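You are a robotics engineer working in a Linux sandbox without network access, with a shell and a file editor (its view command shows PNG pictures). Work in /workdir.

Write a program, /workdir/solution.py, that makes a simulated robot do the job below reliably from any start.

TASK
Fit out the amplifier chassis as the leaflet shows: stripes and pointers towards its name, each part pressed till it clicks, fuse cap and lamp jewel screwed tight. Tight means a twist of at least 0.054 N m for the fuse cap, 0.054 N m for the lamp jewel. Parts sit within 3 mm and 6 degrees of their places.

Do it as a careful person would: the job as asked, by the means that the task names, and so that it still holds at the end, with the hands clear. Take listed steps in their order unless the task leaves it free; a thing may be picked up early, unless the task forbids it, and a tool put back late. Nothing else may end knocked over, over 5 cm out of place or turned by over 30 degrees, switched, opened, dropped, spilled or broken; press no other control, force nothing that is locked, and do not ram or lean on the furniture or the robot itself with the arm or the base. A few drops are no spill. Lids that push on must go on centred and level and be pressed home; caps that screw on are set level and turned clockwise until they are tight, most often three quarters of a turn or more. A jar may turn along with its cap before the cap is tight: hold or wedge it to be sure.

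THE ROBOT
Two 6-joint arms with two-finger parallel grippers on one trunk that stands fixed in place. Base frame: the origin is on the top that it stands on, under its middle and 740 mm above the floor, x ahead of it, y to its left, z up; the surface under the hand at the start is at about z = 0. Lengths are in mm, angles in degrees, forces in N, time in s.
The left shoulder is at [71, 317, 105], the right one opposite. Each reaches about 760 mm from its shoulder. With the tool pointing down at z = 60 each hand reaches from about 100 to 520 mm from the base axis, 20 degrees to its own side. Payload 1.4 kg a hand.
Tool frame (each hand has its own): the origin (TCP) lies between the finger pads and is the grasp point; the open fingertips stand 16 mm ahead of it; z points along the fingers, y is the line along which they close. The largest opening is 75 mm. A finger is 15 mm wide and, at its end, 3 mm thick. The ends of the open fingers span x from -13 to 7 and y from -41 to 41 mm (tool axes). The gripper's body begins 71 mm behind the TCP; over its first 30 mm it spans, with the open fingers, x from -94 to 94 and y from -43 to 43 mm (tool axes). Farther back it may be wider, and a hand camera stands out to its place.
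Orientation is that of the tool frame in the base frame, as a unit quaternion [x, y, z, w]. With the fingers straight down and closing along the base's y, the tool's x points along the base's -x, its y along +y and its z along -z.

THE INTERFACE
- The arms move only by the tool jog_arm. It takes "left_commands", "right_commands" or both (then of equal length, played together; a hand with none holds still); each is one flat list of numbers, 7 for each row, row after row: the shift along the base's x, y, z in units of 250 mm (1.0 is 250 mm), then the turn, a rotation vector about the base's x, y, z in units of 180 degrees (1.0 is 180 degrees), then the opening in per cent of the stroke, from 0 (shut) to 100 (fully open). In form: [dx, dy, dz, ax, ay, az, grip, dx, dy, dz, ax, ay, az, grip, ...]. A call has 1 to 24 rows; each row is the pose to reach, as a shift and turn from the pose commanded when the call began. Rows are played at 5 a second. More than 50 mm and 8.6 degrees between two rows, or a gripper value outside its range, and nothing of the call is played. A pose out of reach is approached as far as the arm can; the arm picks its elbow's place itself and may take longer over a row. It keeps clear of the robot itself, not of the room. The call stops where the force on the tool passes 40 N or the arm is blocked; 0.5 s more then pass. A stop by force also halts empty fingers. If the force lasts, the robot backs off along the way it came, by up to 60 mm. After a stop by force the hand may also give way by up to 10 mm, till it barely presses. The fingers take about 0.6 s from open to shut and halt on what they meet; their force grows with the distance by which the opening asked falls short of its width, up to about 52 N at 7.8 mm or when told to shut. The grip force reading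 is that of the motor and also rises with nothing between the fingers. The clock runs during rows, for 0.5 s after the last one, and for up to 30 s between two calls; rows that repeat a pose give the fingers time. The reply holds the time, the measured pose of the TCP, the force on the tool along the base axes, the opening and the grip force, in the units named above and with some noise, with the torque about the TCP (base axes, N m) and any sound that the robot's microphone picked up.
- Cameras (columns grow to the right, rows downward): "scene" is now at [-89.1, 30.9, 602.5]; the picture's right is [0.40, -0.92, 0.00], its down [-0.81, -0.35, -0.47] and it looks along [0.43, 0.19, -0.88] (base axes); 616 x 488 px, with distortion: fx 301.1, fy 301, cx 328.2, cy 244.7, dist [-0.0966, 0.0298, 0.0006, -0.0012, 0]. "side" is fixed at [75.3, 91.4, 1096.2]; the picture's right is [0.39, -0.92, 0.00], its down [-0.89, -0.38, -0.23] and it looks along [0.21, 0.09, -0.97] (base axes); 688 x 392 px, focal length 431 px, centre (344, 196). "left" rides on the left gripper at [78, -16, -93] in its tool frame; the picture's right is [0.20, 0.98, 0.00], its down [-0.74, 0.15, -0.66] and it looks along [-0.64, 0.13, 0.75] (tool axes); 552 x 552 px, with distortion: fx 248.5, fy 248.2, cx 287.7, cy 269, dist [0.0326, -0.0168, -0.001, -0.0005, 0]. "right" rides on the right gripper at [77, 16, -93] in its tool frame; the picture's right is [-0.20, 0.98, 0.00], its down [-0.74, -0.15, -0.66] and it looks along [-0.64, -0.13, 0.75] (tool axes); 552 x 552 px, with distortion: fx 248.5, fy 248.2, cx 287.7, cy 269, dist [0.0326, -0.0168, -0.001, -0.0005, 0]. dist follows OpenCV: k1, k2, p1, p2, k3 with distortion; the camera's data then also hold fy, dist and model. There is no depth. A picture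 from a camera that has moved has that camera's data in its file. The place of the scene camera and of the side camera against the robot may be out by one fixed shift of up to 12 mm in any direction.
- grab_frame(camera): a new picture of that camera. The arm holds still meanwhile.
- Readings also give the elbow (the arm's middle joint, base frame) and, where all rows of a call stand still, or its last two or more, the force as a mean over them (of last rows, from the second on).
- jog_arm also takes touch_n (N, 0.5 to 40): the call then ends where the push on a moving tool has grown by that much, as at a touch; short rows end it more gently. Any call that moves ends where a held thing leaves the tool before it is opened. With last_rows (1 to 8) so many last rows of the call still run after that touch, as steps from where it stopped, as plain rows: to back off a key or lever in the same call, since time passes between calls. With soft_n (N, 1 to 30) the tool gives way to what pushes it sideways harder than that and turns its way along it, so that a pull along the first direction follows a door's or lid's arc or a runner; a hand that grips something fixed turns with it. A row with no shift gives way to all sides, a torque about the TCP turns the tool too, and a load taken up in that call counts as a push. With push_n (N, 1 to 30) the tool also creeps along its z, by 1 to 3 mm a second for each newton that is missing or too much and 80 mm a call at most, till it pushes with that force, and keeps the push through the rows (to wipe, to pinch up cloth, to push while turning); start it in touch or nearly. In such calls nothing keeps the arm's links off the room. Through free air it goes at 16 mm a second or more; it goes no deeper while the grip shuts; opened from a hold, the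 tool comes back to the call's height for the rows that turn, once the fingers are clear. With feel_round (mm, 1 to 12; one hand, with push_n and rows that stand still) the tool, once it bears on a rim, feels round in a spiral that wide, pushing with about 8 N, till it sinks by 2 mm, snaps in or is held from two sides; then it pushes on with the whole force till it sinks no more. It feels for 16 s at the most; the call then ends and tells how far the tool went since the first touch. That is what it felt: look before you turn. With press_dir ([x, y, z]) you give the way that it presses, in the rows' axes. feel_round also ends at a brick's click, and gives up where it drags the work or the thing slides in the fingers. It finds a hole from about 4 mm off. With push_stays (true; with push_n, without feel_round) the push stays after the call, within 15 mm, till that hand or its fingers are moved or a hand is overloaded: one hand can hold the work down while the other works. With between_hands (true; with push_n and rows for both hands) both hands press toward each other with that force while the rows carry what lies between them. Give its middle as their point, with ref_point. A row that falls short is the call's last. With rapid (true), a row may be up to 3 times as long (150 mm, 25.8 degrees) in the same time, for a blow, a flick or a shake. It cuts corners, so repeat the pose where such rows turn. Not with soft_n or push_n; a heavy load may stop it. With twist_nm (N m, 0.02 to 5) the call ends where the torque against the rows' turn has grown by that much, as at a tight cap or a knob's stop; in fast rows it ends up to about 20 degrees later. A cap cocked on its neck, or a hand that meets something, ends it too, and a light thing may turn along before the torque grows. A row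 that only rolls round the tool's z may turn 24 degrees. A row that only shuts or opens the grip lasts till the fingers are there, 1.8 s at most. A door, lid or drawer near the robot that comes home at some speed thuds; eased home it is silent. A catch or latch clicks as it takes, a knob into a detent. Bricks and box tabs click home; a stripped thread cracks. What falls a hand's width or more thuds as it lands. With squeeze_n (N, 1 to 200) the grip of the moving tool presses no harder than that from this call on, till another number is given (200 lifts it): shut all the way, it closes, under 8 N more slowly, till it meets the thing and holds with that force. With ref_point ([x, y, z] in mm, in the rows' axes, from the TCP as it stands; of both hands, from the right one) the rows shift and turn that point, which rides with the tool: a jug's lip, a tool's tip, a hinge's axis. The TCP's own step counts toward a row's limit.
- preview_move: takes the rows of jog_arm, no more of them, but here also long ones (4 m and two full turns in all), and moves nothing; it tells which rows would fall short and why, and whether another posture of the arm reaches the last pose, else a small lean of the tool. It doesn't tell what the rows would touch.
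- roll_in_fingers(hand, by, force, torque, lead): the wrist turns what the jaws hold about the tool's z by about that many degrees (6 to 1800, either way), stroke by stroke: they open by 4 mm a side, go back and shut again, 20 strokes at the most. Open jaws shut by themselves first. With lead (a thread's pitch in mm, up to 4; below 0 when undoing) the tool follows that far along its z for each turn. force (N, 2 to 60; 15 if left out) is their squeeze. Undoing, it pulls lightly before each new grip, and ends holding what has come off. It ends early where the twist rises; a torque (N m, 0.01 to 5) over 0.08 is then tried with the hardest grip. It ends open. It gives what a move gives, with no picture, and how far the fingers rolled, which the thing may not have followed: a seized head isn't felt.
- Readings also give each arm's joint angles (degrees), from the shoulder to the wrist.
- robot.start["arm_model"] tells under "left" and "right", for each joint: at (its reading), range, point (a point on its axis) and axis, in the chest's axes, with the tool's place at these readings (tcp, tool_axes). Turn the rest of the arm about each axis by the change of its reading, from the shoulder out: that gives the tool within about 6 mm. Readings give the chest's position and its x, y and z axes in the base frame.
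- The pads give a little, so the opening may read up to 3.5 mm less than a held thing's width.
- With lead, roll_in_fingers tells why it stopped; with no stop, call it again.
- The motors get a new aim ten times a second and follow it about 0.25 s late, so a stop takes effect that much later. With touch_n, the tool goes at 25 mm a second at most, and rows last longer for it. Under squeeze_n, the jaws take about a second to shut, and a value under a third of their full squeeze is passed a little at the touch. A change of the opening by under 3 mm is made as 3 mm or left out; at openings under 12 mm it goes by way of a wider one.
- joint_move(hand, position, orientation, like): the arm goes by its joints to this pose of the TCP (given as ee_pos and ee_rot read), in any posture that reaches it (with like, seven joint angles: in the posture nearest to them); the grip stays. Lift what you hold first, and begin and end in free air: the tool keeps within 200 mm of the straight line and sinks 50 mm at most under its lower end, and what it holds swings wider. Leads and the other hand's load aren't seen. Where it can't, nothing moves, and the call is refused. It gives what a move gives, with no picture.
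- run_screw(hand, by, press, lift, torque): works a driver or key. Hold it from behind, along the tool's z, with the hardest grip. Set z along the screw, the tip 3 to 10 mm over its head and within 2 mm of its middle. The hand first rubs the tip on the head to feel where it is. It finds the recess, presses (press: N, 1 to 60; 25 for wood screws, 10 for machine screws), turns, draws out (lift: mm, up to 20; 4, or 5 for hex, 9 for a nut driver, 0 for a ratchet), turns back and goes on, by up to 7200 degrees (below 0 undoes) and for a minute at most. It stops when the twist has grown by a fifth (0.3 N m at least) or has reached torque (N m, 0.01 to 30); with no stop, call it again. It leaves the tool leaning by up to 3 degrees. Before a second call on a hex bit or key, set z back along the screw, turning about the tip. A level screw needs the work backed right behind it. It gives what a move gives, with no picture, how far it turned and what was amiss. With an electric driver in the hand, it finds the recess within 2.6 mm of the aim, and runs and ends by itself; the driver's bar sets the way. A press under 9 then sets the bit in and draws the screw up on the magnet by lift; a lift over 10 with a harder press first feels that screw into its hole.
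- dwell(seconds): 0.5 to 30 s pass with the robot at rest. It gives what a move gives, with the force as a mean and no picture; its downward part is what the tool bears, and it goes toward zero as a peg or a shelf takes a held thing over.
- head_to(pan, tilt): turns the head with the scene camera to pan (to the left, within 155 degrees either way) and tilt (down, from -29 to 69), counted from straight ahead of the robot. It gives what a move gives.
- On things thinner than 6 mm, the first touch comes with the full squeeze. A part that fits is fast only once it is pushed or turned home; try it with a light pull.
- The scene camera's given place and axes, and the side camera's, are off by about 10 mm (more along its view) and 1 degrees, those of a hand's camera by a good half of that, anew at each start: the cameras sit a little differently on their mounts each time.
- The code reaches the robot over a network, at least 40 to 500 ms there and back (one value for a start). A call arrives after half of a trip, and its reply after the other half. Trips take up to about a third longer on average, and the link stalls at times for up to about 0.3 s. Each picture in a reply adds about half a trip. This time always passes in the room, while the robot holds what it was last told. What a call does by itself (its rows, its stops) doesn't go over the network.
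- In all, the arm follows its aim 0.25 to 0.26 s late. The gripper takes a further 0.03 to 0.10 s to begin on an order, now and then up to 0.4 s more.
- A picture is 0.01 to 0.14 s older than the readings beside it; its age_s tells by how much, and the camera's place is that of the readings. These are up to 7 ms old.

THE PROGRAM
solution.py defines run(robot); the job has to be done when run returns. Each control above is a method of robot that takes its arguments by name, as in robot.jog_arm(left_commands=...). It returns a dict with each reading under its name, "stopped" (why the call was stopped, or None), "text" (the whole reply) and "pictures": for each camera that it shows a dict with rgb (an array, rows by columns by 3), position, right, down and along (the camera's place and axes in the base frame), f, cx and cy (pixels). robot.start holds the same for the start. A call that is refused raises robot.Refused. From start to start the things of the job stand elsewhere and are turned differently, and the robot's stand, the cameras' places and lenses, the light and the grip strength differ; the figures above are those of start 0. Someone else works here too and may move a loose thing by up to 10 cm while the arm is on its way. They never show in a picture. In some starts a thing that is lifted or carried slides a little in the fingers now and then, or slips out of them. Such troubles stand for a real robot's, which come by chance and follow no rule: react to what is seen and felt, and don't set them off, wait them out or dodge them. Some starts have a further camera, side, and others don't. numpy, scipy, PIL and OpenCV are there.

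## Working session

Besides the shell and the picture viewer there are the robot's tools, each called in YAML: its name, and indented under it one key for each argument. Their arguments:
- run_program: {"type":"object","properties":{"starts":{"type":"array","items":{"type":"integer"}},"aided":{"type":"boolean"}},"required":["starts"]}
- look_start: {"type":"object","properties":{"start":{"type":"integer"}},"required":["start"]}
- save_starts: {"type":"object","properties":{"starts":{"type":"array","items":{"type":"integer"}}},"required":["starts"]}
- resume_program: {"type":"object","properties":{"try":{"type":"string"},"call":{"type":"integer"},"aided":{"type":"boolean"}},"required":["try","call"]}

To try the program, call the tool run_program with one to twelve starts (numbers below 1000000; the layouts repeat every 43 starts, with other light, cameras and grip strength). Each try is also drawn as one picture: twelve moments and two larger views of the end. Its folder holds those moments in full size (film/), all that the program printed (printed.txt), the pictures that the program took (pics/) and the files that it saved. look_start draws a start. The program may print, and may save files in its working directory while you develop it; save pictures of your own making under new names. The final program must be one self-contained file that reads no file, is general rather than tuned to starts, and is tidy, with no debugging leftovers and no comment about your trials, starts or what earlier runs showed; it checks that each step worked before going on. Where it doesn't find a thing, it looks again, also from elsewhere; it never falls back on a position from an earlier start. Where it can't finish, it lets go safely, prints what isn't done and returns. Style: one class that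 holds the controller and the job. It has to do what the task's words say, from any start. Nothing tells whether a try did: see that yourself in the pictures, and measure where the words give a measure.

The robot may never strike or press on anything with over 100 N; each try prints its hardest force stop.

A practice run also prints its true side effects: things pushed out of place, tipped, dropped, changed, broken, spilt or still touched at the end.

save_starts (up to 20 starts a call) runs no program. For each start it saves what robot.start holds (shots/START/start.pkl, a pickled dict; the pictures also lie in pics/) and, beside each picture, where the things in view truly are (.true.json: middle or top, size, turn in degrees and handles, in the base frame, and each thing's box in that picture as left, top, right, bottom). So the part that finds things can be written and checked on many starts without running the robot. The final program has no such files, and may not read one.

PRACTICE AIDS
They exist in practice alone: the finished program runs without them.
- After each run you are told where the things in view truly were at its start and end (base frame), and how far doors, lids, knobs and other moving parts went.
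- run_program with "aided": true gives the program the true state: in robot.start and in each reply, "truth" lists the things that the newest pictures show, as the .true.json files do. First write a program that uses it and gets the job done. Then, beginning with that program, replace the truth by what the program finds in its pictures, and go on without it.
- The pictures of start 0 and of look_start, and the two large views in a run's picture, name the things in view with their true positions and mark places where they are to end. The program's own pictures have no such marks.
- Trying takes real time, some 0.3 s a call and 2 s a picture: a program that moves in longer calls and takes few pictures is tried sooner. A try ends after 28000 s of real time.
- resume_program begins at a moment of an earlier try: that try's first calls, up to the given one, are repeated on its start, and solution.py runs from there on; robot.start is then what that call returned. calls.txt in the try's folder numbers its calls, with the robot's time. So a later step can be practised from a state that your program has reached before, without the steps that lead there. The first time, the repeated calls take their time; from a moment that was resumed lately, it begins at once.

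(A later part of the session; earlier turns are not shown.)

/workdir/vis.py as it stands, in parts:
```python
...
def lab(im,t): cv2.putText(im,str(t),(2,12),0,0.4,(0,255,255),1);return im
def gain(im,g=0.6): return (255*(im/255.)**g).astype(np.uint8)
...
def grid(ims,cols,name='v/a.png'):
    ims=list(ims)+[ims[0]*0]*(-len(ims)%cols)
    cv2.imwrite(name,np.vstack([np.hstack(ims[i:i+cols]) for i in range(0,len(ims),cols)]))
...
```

```bash
cd /workdir; cat src/g_find.py
```

```text
    # ------------------------------------------------------------ measuring a part

    def hidden(self, view, points, part):
        """Which of these points lie outside a view, or behind the hand, the chassis or another part."""
        eye = view.pose[:3, 3]
        pixels = project(view, points)
        hidden = ((pixels < 3) | (pixels > np.array(view.grey.shape[::-1]) - 4)).any(1)
        hidden |= self.behind_chassis(view, points)
        distances = np.linalg.norm(points - eye, axis=1, keepdims=True)
        steps = np.arange(70, 165, 2.5)
        rays = eye + ((points - eye) / distances)[:, None] * steps[:, None]
        hidden |= (inside_gripper(view.opening, carry(inverse(view.tool), rays)) & (steps < distances - 3)).any(1)
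        rays = np.linspace(points, eye, 50)[1:]
        for other in self.parts:
            if other is not part and other.pose is not None:
                local = carry(inverse(other.pose), rays)
                if np.hypot(local[::2, ::8, 0], local[::2, ::8, 1]).min(initial=99) < 35:
                    hidden |= inside_body(other.kind.profile, local, 1.0).any(0)
        return hidden

    def part_outline(self, view, part, pose, shape, striped=False):
        """Points and tangents of the edges that a part at this pose shows in a view, in the part's frame."""
        eye = carry(inverse(pose), view.pose[None, :3, 3])[0]
        points, tangents = body_outline(shape, eye)
        if striped:
            points, tangents = (np.vstack(pair) for pair in zip((points, tangents), stripe_outline(part.kind)))
        shown = ~behind_body(shape, points, eye) & ~self.hidden(view, carry(pose, points), part)
        if shape is part.kind:
            shown &= points[:, 2] >= part.sunk - 1
        return points[shown], tangents[shown]

    def shape_of(self, part):
        """The shape that a part shows where it stands: with the holder or socket, if it sticks in one."""
        if part.spot and part.kind.holder:
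            fixture = part.spot.fixture
            return with_fixture(part.kind, fixture, self.fixture_pose(part.spot)[2, 3] + fixture.kind.height - part.foot)
        return part.kind

    def fit_part(self, part, pose, views, spread, frame=None, shape=None, striped=False, reaches=(10, 4, 2)):
        """Lays a part's outline on the edges of the views, moving it within a spread about a frame.

        Returns its pose and the share of its outline that lies on an edge."""
        frame = pose if frame is None else frame
        within = inverse(frame) @ pose

        def outlines(step):
            moved = frame @ to_pose(step)
            for view in views:
                points, tangents = self.part_outline(view, part, moved @ within, shape or part.kind, striped)
                yield view, moved, carry(within, points), tangents @ within[:3, :3].T, np.zeros(len(points))

        step, _, support = fit_outline(outlines, np.array(spread, float), reaches)
        return frame @ to_pose(step) @ within, support

    # ------------------------------------------------------------ finding a part

    def ground(self, points):
        """Height of the table, of a tray's floor or of the chassis' top under these points."""
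        heights = np.zeros(points.shape[:-1])
        for name, half, top in (("left", TRAY_HALF, TRAY_FLOOR), ("right", TRAY_HALF, TRAY_FLOOR),
                                ("chassis", FURNITURE[0][1:4:2], CHASSIS_TOP)):
            heights[(np.abs(carry(inverse(self.place(name)), points)[..., :2]) < half).all(-1)] = top
        return heights

    def prepare(self, views, part):
        """Prepares views for a part: their tints, and the pixels that nothing else accounts for."""
        shapes = [carry(other.pose, other.kind.hull) for other in self.parts if other is not part and other.pose is not None]
        shapes += [self.leaflet(30), *(carry(self.chassis, box_points(*box, 0, top, 30)) for *box, top in FURNITURE[1:])]
        shapes += [shape + [*base[:2], 0] for base in self.base.values()
                   for shape in (turned_points([(62, 0), (62, 150)], 30), box_points(*BASE_PLATE, 0, 8, 30))]
        if part.kind.faint:
            x, y = TRAY_HALF
            for side, rim in product(HANDS, ((-x, 7 - x, -y, y), (x - 7, x, -y, y), (-x, x, -y, 7 - y), (-x, x, y - 7, y))):
                shapes.append(carry(self.place(side), box_points(*np.add(rim, (-3, 3, -3, 3)), 0, TRAY_RIM, 30)))
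            shapes += [carry(self.chassis @ shift(*place), box_points(-2 - tall / 2, 2 + tall / 2, -2 - wide / 2, 2 + wide / 2, 0, 0, 30))
                       for _, place, wide, tall in MARKS]
            shapes += [carry(self.fixture_pose(spot), spot.fixture.kind.hull + 4 * unit(spot.fixture.kind.hull * [1, 1, 0] + 1e-6))
                       for spot in self.seats + self.holders if spot.fixture and spot.fixture.name not in (part.kind.holder, part.kind.socket)]
        box, lid = (carry(self.chassis, box_points(*FURNITURE[0][:4], low, 0, 30)) for low in (-CHASSIS_TOP, 0))
        for view in views:
            if not hasattr(view, "tints"):
                view.tints = tints(view.rgb / view.grey_level)
            view.open = np.ones_like(view.free)
            for shape, value in ((box, 0), (lid, 1), *((shape, 0) for shape in shapes)):
                ahead = shape[(shape - view.pose[:3, 3]) @ view.pose[:3, 2] > 10]
                if len(ahead):
                    cv2.fillConvexPoly(view.open, cv2.convexHull(np.round(project(view, ahead)).astype(np.int32)), value)
            view.open *= view.free

    def paint_scores(self, kind, poses, views, benefit=0.12):
        """How well the views show a kind's colours on it, and not beside it, at each of these poses (up to 1).

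        What no view shows gets some benefit of the doubt."""
        feet, axes = poses[:, None, :3, 3].astype(np.float32), poses[:, None, :3, 2].astype(np.float32)
        front, aside, height, tint, share = (kind.dabs if is_upright(poses[0]) else kind.lying_dabs).T
        total, seen = 0.0, 0.0
        for view in views:
            across = unit(np.cross(axes, view.pose[:3, 3].astype(np.float32) - feet))
            points = feet + front[:, None] * np.cross(across, axes) + aside[:, None] * across + height[:, None] * axes
            column, row = np.moveaxis(np.rint(project(view, points)).astype(np.int32), -1, 0)
            row, column = row.clip(0, len(view.open) - 1), column.clip(0, view.open.shape[1] - 1)
            total += view.tints[tint.astype(int), row, column] * view.open[row, column]
            seen += view.open[row, column]
        return (total + benefit) / (seen + 0.3) @ share

    def candidates(self, part, views, centre, reach):
        """The few poses round a place, upright or lying, at which the views show a part's colours best."""
        kind = part.kind
        spots = level_grid([*centre[:2], 0], reach, reach, 4).reshape(-1, 3)
        poses = [shift(*spots[:, :2].T, self.ground(spots))]
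        spots = level_grid([*centre[:2], 0], reach, reach, 4 + kind.radius / 3).reshape(-1, 3)
        lying = turn("z", np.arange(0, 360, 15)) @ turn("y", 90) @ shift(0, 0, -kind.height / 2)
        poses.append((shift(*spots[:, :2].T, self.ground(spots) + kind.radius)[:, None] @ lying).reshape(-1, 4, 4))
        for group, spread in zip(poses, ((4, 4, 1, 1, 1, 0), (5, 5, 5, 10, 10, 0))):
            scores = np.concatenate([self.paint_scores(kind, chunk, views) for chunk in np.array_split(group, 8)])
            middles = carry(group, [(0, 0, kind.height / 2)])[:, 0]
            ranges = np.array([np.linalg.norm((middles - base)[:, :2], axis=1) for base in self.base.values()]).min(0)
            scores[(ranges > 620) | (middles[:, 0] < 40)] = -1
            for point in part.rejected:
                scores[np.linalg.norm(middles - point, axis=1) < kind.radius + 6] = -1
            for _ in range(5 if kind.faint else 3):
                best = scores.argmax()
                if scores[best] < 0.25:
                    break
                frame, down = group[best] @ shift(0, 0, kind.height / 2), shift(0, 0, -kind.height / 2)
                step = search(lambda steps: self.paint_scores(kind, frame @ to_pose(steps) @ down, views)
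                              - 0.004 * ((steps / np.add(spread, 1e-9)) ** 2).sum(1), np.array(spread), 4, 600)
                yield frame @ to_pose(step) @ down
                alike = group[:, :3, 2] @ group[best, :3, 2] > 0
                scores[alike & (np.linalg.norm(middles - middles[best], axis=1) < kind.height / 2 + 5)] = -1

    def judge(self, part, pose, views):
        """A part's pose fitted to the views, how well they show its colours there, and how much of its outline."""
        if is_upright(pose):
            pose, _ = self.fit_part(part, pose, views, (2.5, 2.5, 0.2, 0.1, 0.1, 0), level(part.kind, pose), self.shape_of(part))
        else:
            pose, _ = self.fit_part(part, pose, views, (2, 2, 1, 0, 1, 3), level(part.kind, pose))
        return pose, *self.evidence(part, pose, views)

    def laid_flat(self, kind, pose):
        """The pose in which a part lies flat on the ground, about where it has this pose."""
        frame = level(kind, pose)
        frame[2, 3] = self.ground(frame[None, :3, 3])[0]
        return frame @ kind.lying

    def judge_lying(self, part, pose, views, layers):
        """Like judge, for a rough pose of a part that lies flat or leans on something."""
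        kind, found = part.kind, []
        flat = self.laid_flat(kind, pose)
        starts = [(flat, 0.04)]
        if len(views) > 1:
            leans = shift(0, 0, 0.15 * kind.height) @ level(kind, flat) @ turn("y", [72, 108]) @ shift(0, 0, -kind.height / 2)
            starts += [(start, 1) for start in (pose, *leans)]
        for start, leaning in starts:
            for size, reaches in ((1, (20, 10)), (0.5, (8, 4, 2))):
                spread = size * np.array((7, 7, 5 * leaning, 0, 8 * leaning, 11))
                start, _ = self.fit_part(part, start, views, spread, level(kind, start), reaches=reaches)
            paint, support = self.evidence(part, start, views)
            points = carry(start, kind.hull)
            propped = layers[2][map_cells(points)] > np.maximum(points[:, 2], self.ground(points) + MARGINS[2] + 2)
            doubt = 0 if leaning < 1 else 0.03 if propped.any() else 0.2
            found.append((support + 0.3 * paint - doubt, start, paint, support))
        return max(found, key=lambda fit: fit[0])[1:]

    def evidence(self, part, pose, views):
        """How well the views show a part's colours at a pose, and how much of its outline."""
        counts = [len(self.part_outline(view, part, pose, part.kind)[0]) for view in views]
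        supports = [self.fit_part(part, pose, [view], (1.5, 1.5, 1.5, 0.3, 0.3, 0.3), level(part.kind, pose), reaches=(5, 2))[1]
                    for view in views]
        support = np.dot(counts, supports) / (sum(counts) + 10) / part.kind.clarity
        return self.paint_scores(part.kind, pose[None], views, 0.02)[0], support

    def stripe_scores(self, part, view, yaws):
        """For each turn of a part: how well a view shows its stripe there, and how much of it the view could show."""
        line = stripe_line(part.kind, 2.5)[1:-1]
        lines = carry(turn("z", yaws), np.vstack([line + [0, k * (STRIPE_WIDTH / 2 + 2), 0] for k in (0, -1, 1)]))
        middles = lines[:, :len(line)].reshape(-1, 3)
        eye = carry(inverse(part.pose), view.pose[None, :3, 3])[0]
        facing = (unit(middles * [1, 1, 0]) * unit(eye - middles)).sum(1) > 0.1
        shown = (facing & ~self.hidden(view, carry(part.pose, middles), part)).reshape(len(yaws), -1)
        values = sample(np.float32(view.tints[TINTS.index("yellow")]), project(view, carry(part.pose, lines)))
        on, left, right = np.split(values, 3, 1)
        return ((on - np.maximum(left, right)).clip(0) * shown).mean(1), shown.mean(1)

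    def find_stripe(self, part, views):
        """Turns a part's pose to where the views show its stripe, or else to where they could not have shown it.

        The turn counts as known once a view has faced the stripe from near by."""
        yaws = np.arange(-180, 180, 3)
        totals, shown = np.swapaxes([self.stripe_scores(part, view, yaws) for view in views], 0, 1)
        scores = np.convolve(np.tile(totals.sum(0) / (shown.sum(0) + 0.2), 3), [0.25, 0.5, 0.25], "same")[len(yaws):-len(yaws)]
        best = scores.argmax()
        if scores[best] < 0.22:
            part.turn_known &= shown[:, yaws == 0].max() < 0.7 or not facing_stripe(part.pose, views)
            if not part.turn_known:
                seen = np.convolve(np.tile(shown.sum(0), 3), np.ones(15) / 15, "same")[len(yaws):-len(yaws)]
                part.pose = part.pose @ turn("z", yaws[(seen + np.abs(yaws) / 900).argmin()])
            return
        pose = part.pose @ turn("z", yaws[best])
        facing = facing_stripe(pose, [view for view, total in zip(views, totals) if total[best] > 0.15])
        if facing:
            fits = [self.fit_part(part, pose, [view], (0.5, 0.5, 0, 0, 0, 4), striped=True, reaches=(4, 2))[0] for view in facing]
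            yaw = np.median([heading((inverse(pose) @ fit)[:3, 0]) for fit in fits]) + yaws[best]
            part.pose = part.pose @ turn("z", yaw / 3 if part.turn_known and abs(yaw) < 6.5 else yaw)
            part.turn_known = True
        elif not part.turn_known or abs(yaws[best]) > 30:
            part.pose, part.turn_known = pose, False

    def find_pointer(self, part, views):
        """Turns a part's pose to where the nearest clear view shows the dark line on its top."""
        dabs = np.array([(-radius, aside, part.kind.height + 0.4) for aside in (0, -0.5, 0.5, -1.8, 1.8) for radius in range(1, 10)])
        steps = np.array(list(product(range(-4, 5), range(-4, 5), range(-180, 180, 8))))
        top = carry(part.pose, dabs[:1])
        distance = lambda view: np.linalg.norm(view.pose[:3, 3] - top)

        def score(view, steps):
            x, y, yaw = steps.T
            poses = part.pose @ shift(x, y, 0) @ turn("z", yaw)
            shades = np.log(sample(view.grey, project(view, carry(poses, dabs))) + 15).reshape(len(steps), 5, -1)
            return (shades[:, 3:].min(1) - shades[:, :3].mean(1)).clip(-0.1).mean(1) - 0.004 * (x * x + y * y)

        for view in sorted(views, key=distance):
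            if distance(view) < 280 and not self.hidden(view, top, part).any():
                best = steps[score(view, steps).argmax()]
                best = best + search(lambda changes: score(view, best + changes), np.array([0.5, 0.5, 5]), 5, 400)
                part.turn_known = score(view, best[None])[0] > 0.4
                if part.turn_known:
                    part.pose = part.pose @ turn("z", best[2])
                    return

    def find_turn(self, part, views):
        (self.find_pointer if part.kind.pointer else self.find_stripe)(part, views)

    def find_mouth(self, part, views):
        """Turns a lying tube's pose end for end if the views show its wide, dark mouth at its other end."""
        kind, votes = part.kind, 0
        for view, end in product(views, (-1, 1)):
            ring = carry(part.pose, turned_points([(kind.mouth, 0), (kind.mouth, 0.1)], 3) + [0, 0, kind.height * (end > 0)])
            arc = ring[ring[:, 2] > ring[:, 2].mean()]
            if end * unit(view.pose[:3, 3] - ring.mean(0)) @ part.pose[:3, 2] > 0.3 and not self.hidden(view, arc, part).any():
                votes += end * (sample(np.float32(view.tints[TINTS.index("dark")]), project(view, arc)).mean() - 0.5)
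        if votes > 0:
            part.pose = part.pose @ shift(0, 0, kind.height) @ turn("y", 180)

    def inspect(self, part):
        """Looks at a standing part from the side where its stripe is thought to be, till its turn is known."""
        views = []
        while len(views) < 4 and not part.turn_known:
            stripe = carry(part.pose, [(0, 0, part.kind.stem + 10)])[0]
            views.append(self.look(stripe, 165, views, [part], unit(-part.pose[:3, 0] + [0, 0, 1.2])))
            if not self.measure(part, views):
                self.lose(part)
                raise Setback(f"a {part.kind.name} is not where it was")

    def resting(self, part):
        """The pose that a part has by what it stands on or in; if it lies, it lies flat unless it clearly leans."""
        if is_upright(part.pose):
            return shift(*(self.where(part.spot) if part.spot else part.pose)[:2, 3], part.foot) @ turn("z", heading(part.pose[:3, 0]))
        flat, ends = self.laid_flat(part.kind, part.pose), [(0, 0, 0), (0, 0, part.kind.height)]
        if (carry(part.pose, ends) - carry(flat, ends))[:, 2].max() < 4:
            return flat
        points = carry(part.pose, part.kind.hull)
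        return shift(0, 0, max((self.ground(points) - points[:, 2]).max(), 0)) @ part.pose

    def measure(self, part, views, least=0.3):
        """Measures a resting part anew. False if the views don't show it where it was."""
        self.prepare(views, part)
        start = self.resting(part)
        pose, paint, support = self.judge(part, start, views)
        if support + 0.3 * np.clip(paint, 0, 0.5) < least:
            return False
        part.pose = pose
        if part.kind.pointed and is_upright(pose):
            self.find_turn(part, views)
        if part.kind.mouth and not is_upright(pose):
            self.find_mouth(part, views)
        if part.spot:
            part.pose = shift(*(start - pose)[:3, 3] / 2) @ part.pose
        return True

    def best_match(self, part, views, expected, reach):
        """The pose round an expected one at which the views show a part best, or None."""
        self.prepare(views, part)
        layers = height_layers(self.things([part]))
        centre, best = level(part.kind, expected)[:3, 3], (-np.inf, None)
        for part.pose in (expected, *self.candidates(part, views, centre, reach)):
            self.note_support(part)
            if any(np.linalg.norm(middle(part) - point) < part.kind.radius + 3 for point in part.rejected):
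                continue
            if is_upright(part.pose):
                part.pose, paint, support = self.judge(part, self.resting(part), views)
            else:
                part.pose, paint, support = self.judge_lying(part, part.pose, views, layers)
            stayed = not part.spot and np.linalg.norm(middle(part) - level(part.kind, part.lost_at[-1])[:3, 3]) < 8
            sureness = min(paint + 1.6 * support, 5 * paint, 4.5 * support) + 0.15 * stayed
            rank = sureness - np.linalg.norm(middle(part) - centre) / 500
            if sureness > 0.85 and rank > best[0] and self.is_possible(part, layers):
                best = (rank, part.pose)
        part.pose = None
        return best[1]

    def is_possible(self, part, layers):
        """Whether nothing else is where a part seems to be, other than what it sits in or covers."""
        others = [other for other in self.parts if other is not part and other.pose is not None]
        if part.spot:
            return not any(other.spot is part.spot or part.kind.holder and overlap(part, other) for other in others)
        return clearance(layers, part.pose, part.kind.core) > -7 and not any(overlap(part, other) for other in others)

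    def look(self, point, distance, earlier=(), without=(), side=None):
        """A view of a point, by the nearer hand if it can."""
        nearer = min(HANDS, key=lambda hand: np.linalg.norm(self.base[hand] - point))
        for hand in (nearer, self.other(nearer)):
            try:
                self.set_opening(hand, OPEN)
                return self.look_at(hand, point, distance, earlier, without, side)
            except Setback as setback:
                last = setback
        raise last

    def lose(self, part):
        part.lost_at.append(part.pose)
        part.pose, part.turn_known = None, False

    def locate(self, part, views=()):
        """Looks for a missing part, first round the place where it was last, then further and further away.

        If that fails, the next search begins where it first went missing."""
        last = level(part.kind, part.lost_at[-1])[:3, 3]
        views = list(views) if sum(in_sight(view, last[None])[0] for view in views) > 1 else []
        rounds = [(0, 0)] * 2 + [radius * turn("z", angle)[:2, 0] for radius in (110, 220) for angle in range(90, 450, 60)]
        for offset in rounds:
            spot = last + [*offset, 0]
            spot[2] = self.ground(spot[None])[0] + 20
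            self.unseen = [turned_points([(200, part.kind.height + 15), (0, part.kind.height + 15)], 1.3) + last * [1, 1, 0]]
            try:
                match = self.best_match(part, views, part.lost_at[-1], 280) if views else None
                if match is not None:
                    if self.confirm(part, match):
                        part.trusted = np.linalg.norm(middle(part) - last) < 8
                        return
                    part.rejected.append(level(part.kind, match)[:3, 3])
                for _ in range(1 if views else 2):
                    views = [*views[-4:], self.look(spot, 210, views[-2:])]
            except Setback:
                continue
            finally:
                self.unseen = []
        part.rejected, part.lost_at = part.rejected * (len(part.lost_at) > 1), part.lost_at[:1]
        raise Setback(f"a {part.kind.name} is not to be found")

    def confirm(self, part, pose):
        """Takes two close views of where a part seems to be, and measures it if it is there."""
        part.pose, views = pose, []
        try:
            for _ in range(2):
                views.append(self.look(middle(part), 165, views, [part]))
        except Setback:
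            part.pose = None
            return False
        part.pose = self.best_match(part, views, pose, 30)
        if part.pose is not None:
            self.note_support(part)
            if (is_upright(part.pose) or part.kind.mouth) and not self.measure(part, views):
                part.pose = None
        return part.pose is not None

    def note_support(self, part):
        """Notes from a part's pose whether it stands in a holder or a socket, and how high."""
        part.sunk, part.foot, part.spot = 0, self.ground(part.pose[None, :3, 3])[0], None
        part.inspected = part.trusted = False
        for spot in self.seats + self.holders:
            gap = self.where(spot)[:3, 3] - part.pose[:3, 3]
            if suits(spot, part) and is_upright(part.pose) and np.linalg.norm(gap[:2]) < 5:
                rest = part.kind.rest if spot.final else 0
                part.sunk, part.foot, part.spot = spot.sunk - rest, self.where(spot)[2, 3] + rest, spot
```

```bash
cd /workdir; ls runs/065_start1000/pics | tail -40; head -c 1500 runs/065_start1000/calls.txt; echo; tail -5 runs/065_start1000/calls.txt | cut -c1-300; cat t55.py; cat rv.py
```

```text
712_left.json
712_left.png
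715_left.json
715_left.png
723_left.json
723_left.png
729_left.json
729_left.png
733_left.json
733_left.png
737_left.json
737_left.png
741_left.json
741_left.png
745_left.json
745_left.png
751_left.json
751_left.png
757_left.json
757_left.png
761_left.json
761_left.png
769_left.json
769_left.png
773_left.json
773_left.png
780_left.json
780_left.png
787_left.json
787_left.png
792_left.json
792_left.png
887_left.json
887_left.png
890_left.json
890_left.png
893_left.json
893_left.png
902_left.json
902_left.png
1 0.2 s grab_frame
2 0.6 s grab_frame
3 2.5 s jog_arm
4 2.6 s grab_frame
5 4.3 s jog_arm
6 7.8 s jog_arm
7 11.6 s jog_arm
8 12.7 s dwell
9 12.7 s grab_frame
10 16.0 s jog_arm
11 17.0 s dwell
12 17.1 s grab_frame
13 21.4 s jog_arm
14 22.4 s dwell
15 22.5 s grab_frame
16 28.3 s jog_arm
17 29.1 s jog_arm
18 30.1 s dwell
19 30.2 s grab_frame
20 35.0 s jog_arm
21 36.0 s dwell
22 36.1 s grab_frame
23 41.3 s jog_arm
24 44.9 s jog_arm
25 45.9 s dwell
26 46.0 s grab_frame
27 52.3 s jog_arm
28 53.4 s dwell
29 53.4 s grab_frame
30 58.1 s jog_arm
31 59.1 s dwell
32 59.2 s grab_frame
33 65.7 s jog_arm
34 68.8 s jog_arm
35 69.8 s dwell
36 69.9 s grab_frame
37 75.8 s jog_arm
38 78.6 s jog_arm
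39 79.6 s dwell
40 79.7 s grab_frame
41 83.4 s jog_arm
42 84.5 s dwell
43 84.5 s grab_frame
44 105.8 s jog_arm
45 110.8 s jog_arm
46 111.8 s dwell
47 111.9 s grab_frame
48 113.4 s jog_arm
49 119.0 s jog_arm
50 120.3 s jog_arm
51 121.4 s dwell
52 121.5 s grab_frame
53 140.8 s jog_arm
54 144.3 s jog_arm
55 145.4 s dwell
56 145.5 s grab_frame
57 146.9 s jog_arm
58 152.5 s jog_arm
59 153.7 s jog_arm
60 154.7 s dwell
61 154.8 s grab_frame
62 161.7 s jog_arm
63 164.8 s jog_arm
64 165.9 s dwell
65 166.0 s grab_frame
66 167.9 s jog_arm
67 171.2 s jog_arm
68 174.5 s jog_arm
69 174.6 s grab_frame
70 176.9 s jog_arm
71 180.2 s jog_arm
72 180.3 s grab_frame
73 182.6 s jog_arm
74 184.8 s jog_arm
75 186.2 s jog_arm
76 190.1 s jog_arm
77 193.4 s jog_arm
78 196.8 s jog_arm
79 200.2 s jog_arm
80 200.3 s grab_frame
81 2
836 1892.7 s jog_arm
837 1894.3 s jog_arm
838 1897.7 s jog_arm
839 1901.0 s jog_arm
840 1901.1 s grab_frame
from rv import *
import sys
run,st=int(sys.argv[1]),int(sys.argv[2]);calls=[int(c) for c in sys.argv[3].split(',')]
allc=[w['call'] for w in pickle.load(open(rundir(run,st)+'/views.pkl','rb'))]
cs=sorted({x for c in calls for x in [x for x in allc if x<=c][-2:]})
grid([lab(gain(v.rgb[...,::-1].astype(np.uint8),0.8),str(v.call)) for v in views(run,st,cs)],4 if len(cs)>6 else 3 if len(cs)>4 else 2)
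"""offline access to the views of a job run"""
from vis import *
import devjob,glob
from devjob import rundir,restored,f1
def views(run,start=None,calls=None):
    d=rundir(run,start);out=[]
    grabs=[int(l.split()[0]) for l in open(d+'/calls.txt') if 'grab_frame' in l]
    pics=sorted((f for f in glob.glob(d+'/pics/*.png') if int(f.split('/')[-1].split('_')[0])),key=lambda f:int(f.split('/')[-1].split('_')[0]))
    name=dict(zip(grabs[::-1],pics[::-1]))
    for w in pickle.load(open(d+'/views.pkl','rb')):
        if calls is not None and w['call'] not in calls: continue
        v=SimpleNamespace(**w);v.rgb=np.ascontiguousarray(cv2.imread(name[v.call])[...,::-1]).astype(np.float32)
        v.grey=v.rgb.mean(2);v.free=np.ones(v.grey.shape,np.float32);v.gradients=gradients(v.rgb)
        c=v.places[0][:3,3];v.W=v.places[0]@shift(-(290 if c[0]<315 else 340),-round(c[1]/50)*50,-50)
        AmplifierFitter.mask_gripper(SimpleNamespace(finger_lines=lambda h,o:AmplifierFitter.finger_lines(None,h,o)),v)
        out.append(v)
    return out
def state(run,v,start=None):
    cks=sorted(int(f.split('ck')[-1][:-4]) for f in glob.glob(rundir(run,start)+'/ck*.pkl'))
    A=restored(run,max([c for c in cks if c<=v.call] or cks[:1]),None,start);A.places=list(v.places)+A.places[len(v.places):];A.truth=v.truth
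    for p,(n,pose,sunk) in zip(A.parts,v.parts): p.pose=pose;p.sunk=sunk
    return A
def nearest(v,name):
    ts=[t for t in v.truth if t['name']==name]
    return min(ts,key=lambda t:np.linalg.norm(carry(v.W,[t['centre']])[0]-v.tool[:3,3]))
```

```bash
cd /workdir; cat vis.py | head -40; cat > tp.py <<'E'
from vis import *
import sys,glob
d=sys.argv[1];ns=sys.argv[2].split(',')
fs=[glob.glob(f'runs/{d}/pics/{int(n):03d}_*.png')[0] for n in ns]
grid([lab(gain(cv2.imread(f),0.8),f.split('/')[-1]) for f in fs],4 if len(fs)>6 else 3 if len(fs)>4 else 2)
E
python3 tp.py 065_start1000 723,729,733,737,741,745,751,757,761,769,773,780; cp v/a.png v/b.png; python3 tp.py 065_start1000 787,792,887,890,893,902; awk '$1>=700' runs/065_start1000/calls.txt | awk '{printf "%s:%s:%s ",$1,$2,substr($4,1,1)}'
```

```text
from core import *
import pickle,mont
np.set_printoptions(precision=2,suppress=True,linewidth=170)
def vcam(v,C,half,res=None,n=300,up=(0,0,1)):
    """virtual camera at the view's place, looking at C; returns picture and projector"""
    C=np.array(C,float);o=v.pose[:3,3];z=unit(C-o);x=unit(np.cross(z,up));y=np.cross(z,x)
    g=(np.arange(n)-(n-1)/2)*2*half/n
    P=C+g[None,:,None]*x+g[:,None,None]*y
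    uv=project(v,P).astype(np.float32);im=cv2.remap(np.ascontiguousarray(v.rgb).astype(np.uint8),uv[...,0],uv[...,1],cv2.INTER_CUBIC)
    D=np.linalg.norm(C-o)
    def pr(X):
        d=np.asarray(X,float)-o;return np.stack([d@x,d@y],-1)/(d@z)[...,None]*D*n/(2*half)+(n-1)/2
    pr.ray=lambda u:(o,unit(C+(u[0]-(n-1)/2)*2*half/n*x+(u[1]-(n-1)/2)*2*half/n*y-o))
    return np.ascontiguousarray(im[...,::-1]),pr
def dots(im,p,c=(0,255,0)):
    for u in np.reshape(p,(-1,2)):
        if 0<=u[0]<im.shape[1]-1 and 0<=u[1]<im.shape[0]-1: im[int(round(u[1])),int(round(u[0]))]=c
def circ(x,y,z,r,n=40):
    a=np.linspace(0,2*np.pi,n,endpoint=False);return np.c_[x+r*np.cos(a),y+r*np.sin(a),a*0+z]
def box(x0,x1,y0,y1,z0,z1,n=30):
    c=np.array([(x,y,z) for x in(x0,x1) for y in (y0,y1) for z in (z0,z1)],float)
    return np.concatenate([np.linspace(c[i],c[i^b],n) for i in range(8) for b in(1,2,4) if i<i^b])
def lab(im,t): cv2.putText(im,str(t),(2,12),0,0.4,(0,255,255),1);return im
def gain(im,g=0.6): return (255*(im/255.)**g).astype(np.uint8)
def ray(v,u):
    K=np.array([[v.focal[0],0,v.centre[0]],[0,v.focal[1],v.centre[1]],[0,0,1]])
    n=cv2.undistortPointsIter(np.array(u,float).reshape(-1,1,2),K,np.array(v.dist,float),None,None,(3,20,1e-9)).reshape(2)
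    return v.pose[:3,3],unit(v.pose[:3,:3]@[*n,1])
def onz(v,u,z):
    o,d=ray(v,u);return o+d*(z-o[2])/d[2]
def load(run,start=None):
    import glob
    d=sorted(glob.glob(f'/workdir/runs/{run:03d}_start{"*" if start is None else start}'))[0]
    D=pickle.load(open(d+'/views.pkl','rb'))
    A=AmplifierFitter(SimpleNamespace(start=pickle.load(open('/workdir/shots/0/start.pkl','rb'))))
    vars(A).update(D['state'])
    for v in D['views']:
        v.rgb=v.rgb.astype(np.float32);v.grey=v.rgb.mean(2);v.free=v.free.astype(np.float32);v.gradients=gradients(v.rgb)
        if hasattr(v,'hand'): A.place_view(v)
    return A,D['views']
700:1588.2:j 701:1591.6:j 702:1591.6:g 703:1593.8:j 704:1595.5:j 705:1596.9:j 706:1600.4:j 707:1603.8:j 708:1607.1:j 709:1610.5:j 710:1610.6:g 711:1613.1:j 712:1616.5:j 713:1619.9:j 714:1619.9:g 715:1621.8:j 716:1627.2:j 717:1629.4:j 718:1630.7:j 719:1634.1:j 720:1637.5:j 721:1637.5:g 722:1639.4:j 723:1644.8:j 724:1646.2:j 725:1647.5:j 726:1649.3:j 727:1650.4:d 728:1650.5:g 729:1652.2:j 730:1657.7:j 731:1659.7:j 732:1663.0:j 733:1663.1:g 734:1665.4:j 735:1666.7:j 736:1670.1:j 737:1671.9:j 738:1673.8:j 739:1675.8:j 740:1677.8:j 741:1679.7:j 742:1681.7:j 743:1683.1:j 744:1684.4:j 745:1688.8:j 746:1692.2:j 747:1694.0:j 748:1695.9:j 749:1697.9:j 750:1699.9:j 751:1701.8:j 752:1703.8:j 753:1705.2:j 754:1706.5:j 755:1710.9:j 756:1714.2:j 757:1716.0:j 758:1718.0:j 759:1720.0:j 760:1721.9:j 761:1723.9:j 762:1725.9:j 763:1727.2:j 764:1728.4:j 765:1732.8:j 766:1736.1:j 767:1739.5:j 768:1742.9:j 769:1744.6:j 770:1746.6:j 771:1748.6:j 772:1750.5:j 773:1752.5:j 774:1754.5:j 775:1755.8:j 776:1757.2:j 777:1761.6:j 778:1765.0:j 779:1766.7:j 780:1768.7:j 781:1770.7:j 782:1772.6:j 783:1774.6:j 784:1776.6:j 785:1777.9:j 786:1779.3:j 787:1783.7:j 788:1787.0:j 789:1790.4:j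 790:1793.8:j 791:1795.5:j 792:1797.5:j 793:1799.5:j 794:1801.5:j 795:1803.4:j 796:1805.4:j 797:1806.8:j 798:1808.1:j 799:1812.5:j 800:1815.9:j 801:1819.2:j 802:1821.0:j 803:1823.5:j 804:1825.5:j 805:1827.4:j 806:1829.4:j 807:1831.3:j 808:1832.7:j 809:1834.1:j 810:1838.5:j 811:1841.8:j 812:1843.6:j 813:1845.7:j 814:1847.7:j 815:1849.7:j 816:1851.6:j 817:1853.6:j 818:1855.0:j 819:1856.3:j 820:1858.1:j 821:1859.5:j 822:1865.0:j 823:1865.9:j 824:1869.3:j 825:1869.4:g 826:1871.5:j 827:1874.9:j 828:1875.0:g 829:1876.8:j 830:1880.2:j 831:1880.2:g 832:1882.5:j 833:1884.1:j 834:1885.5:j 835:1887.3:j 836:1892.7:j 837:1894.3:j 838:1897.7:j 839:1901.0:j 840:1901.1:g 
```

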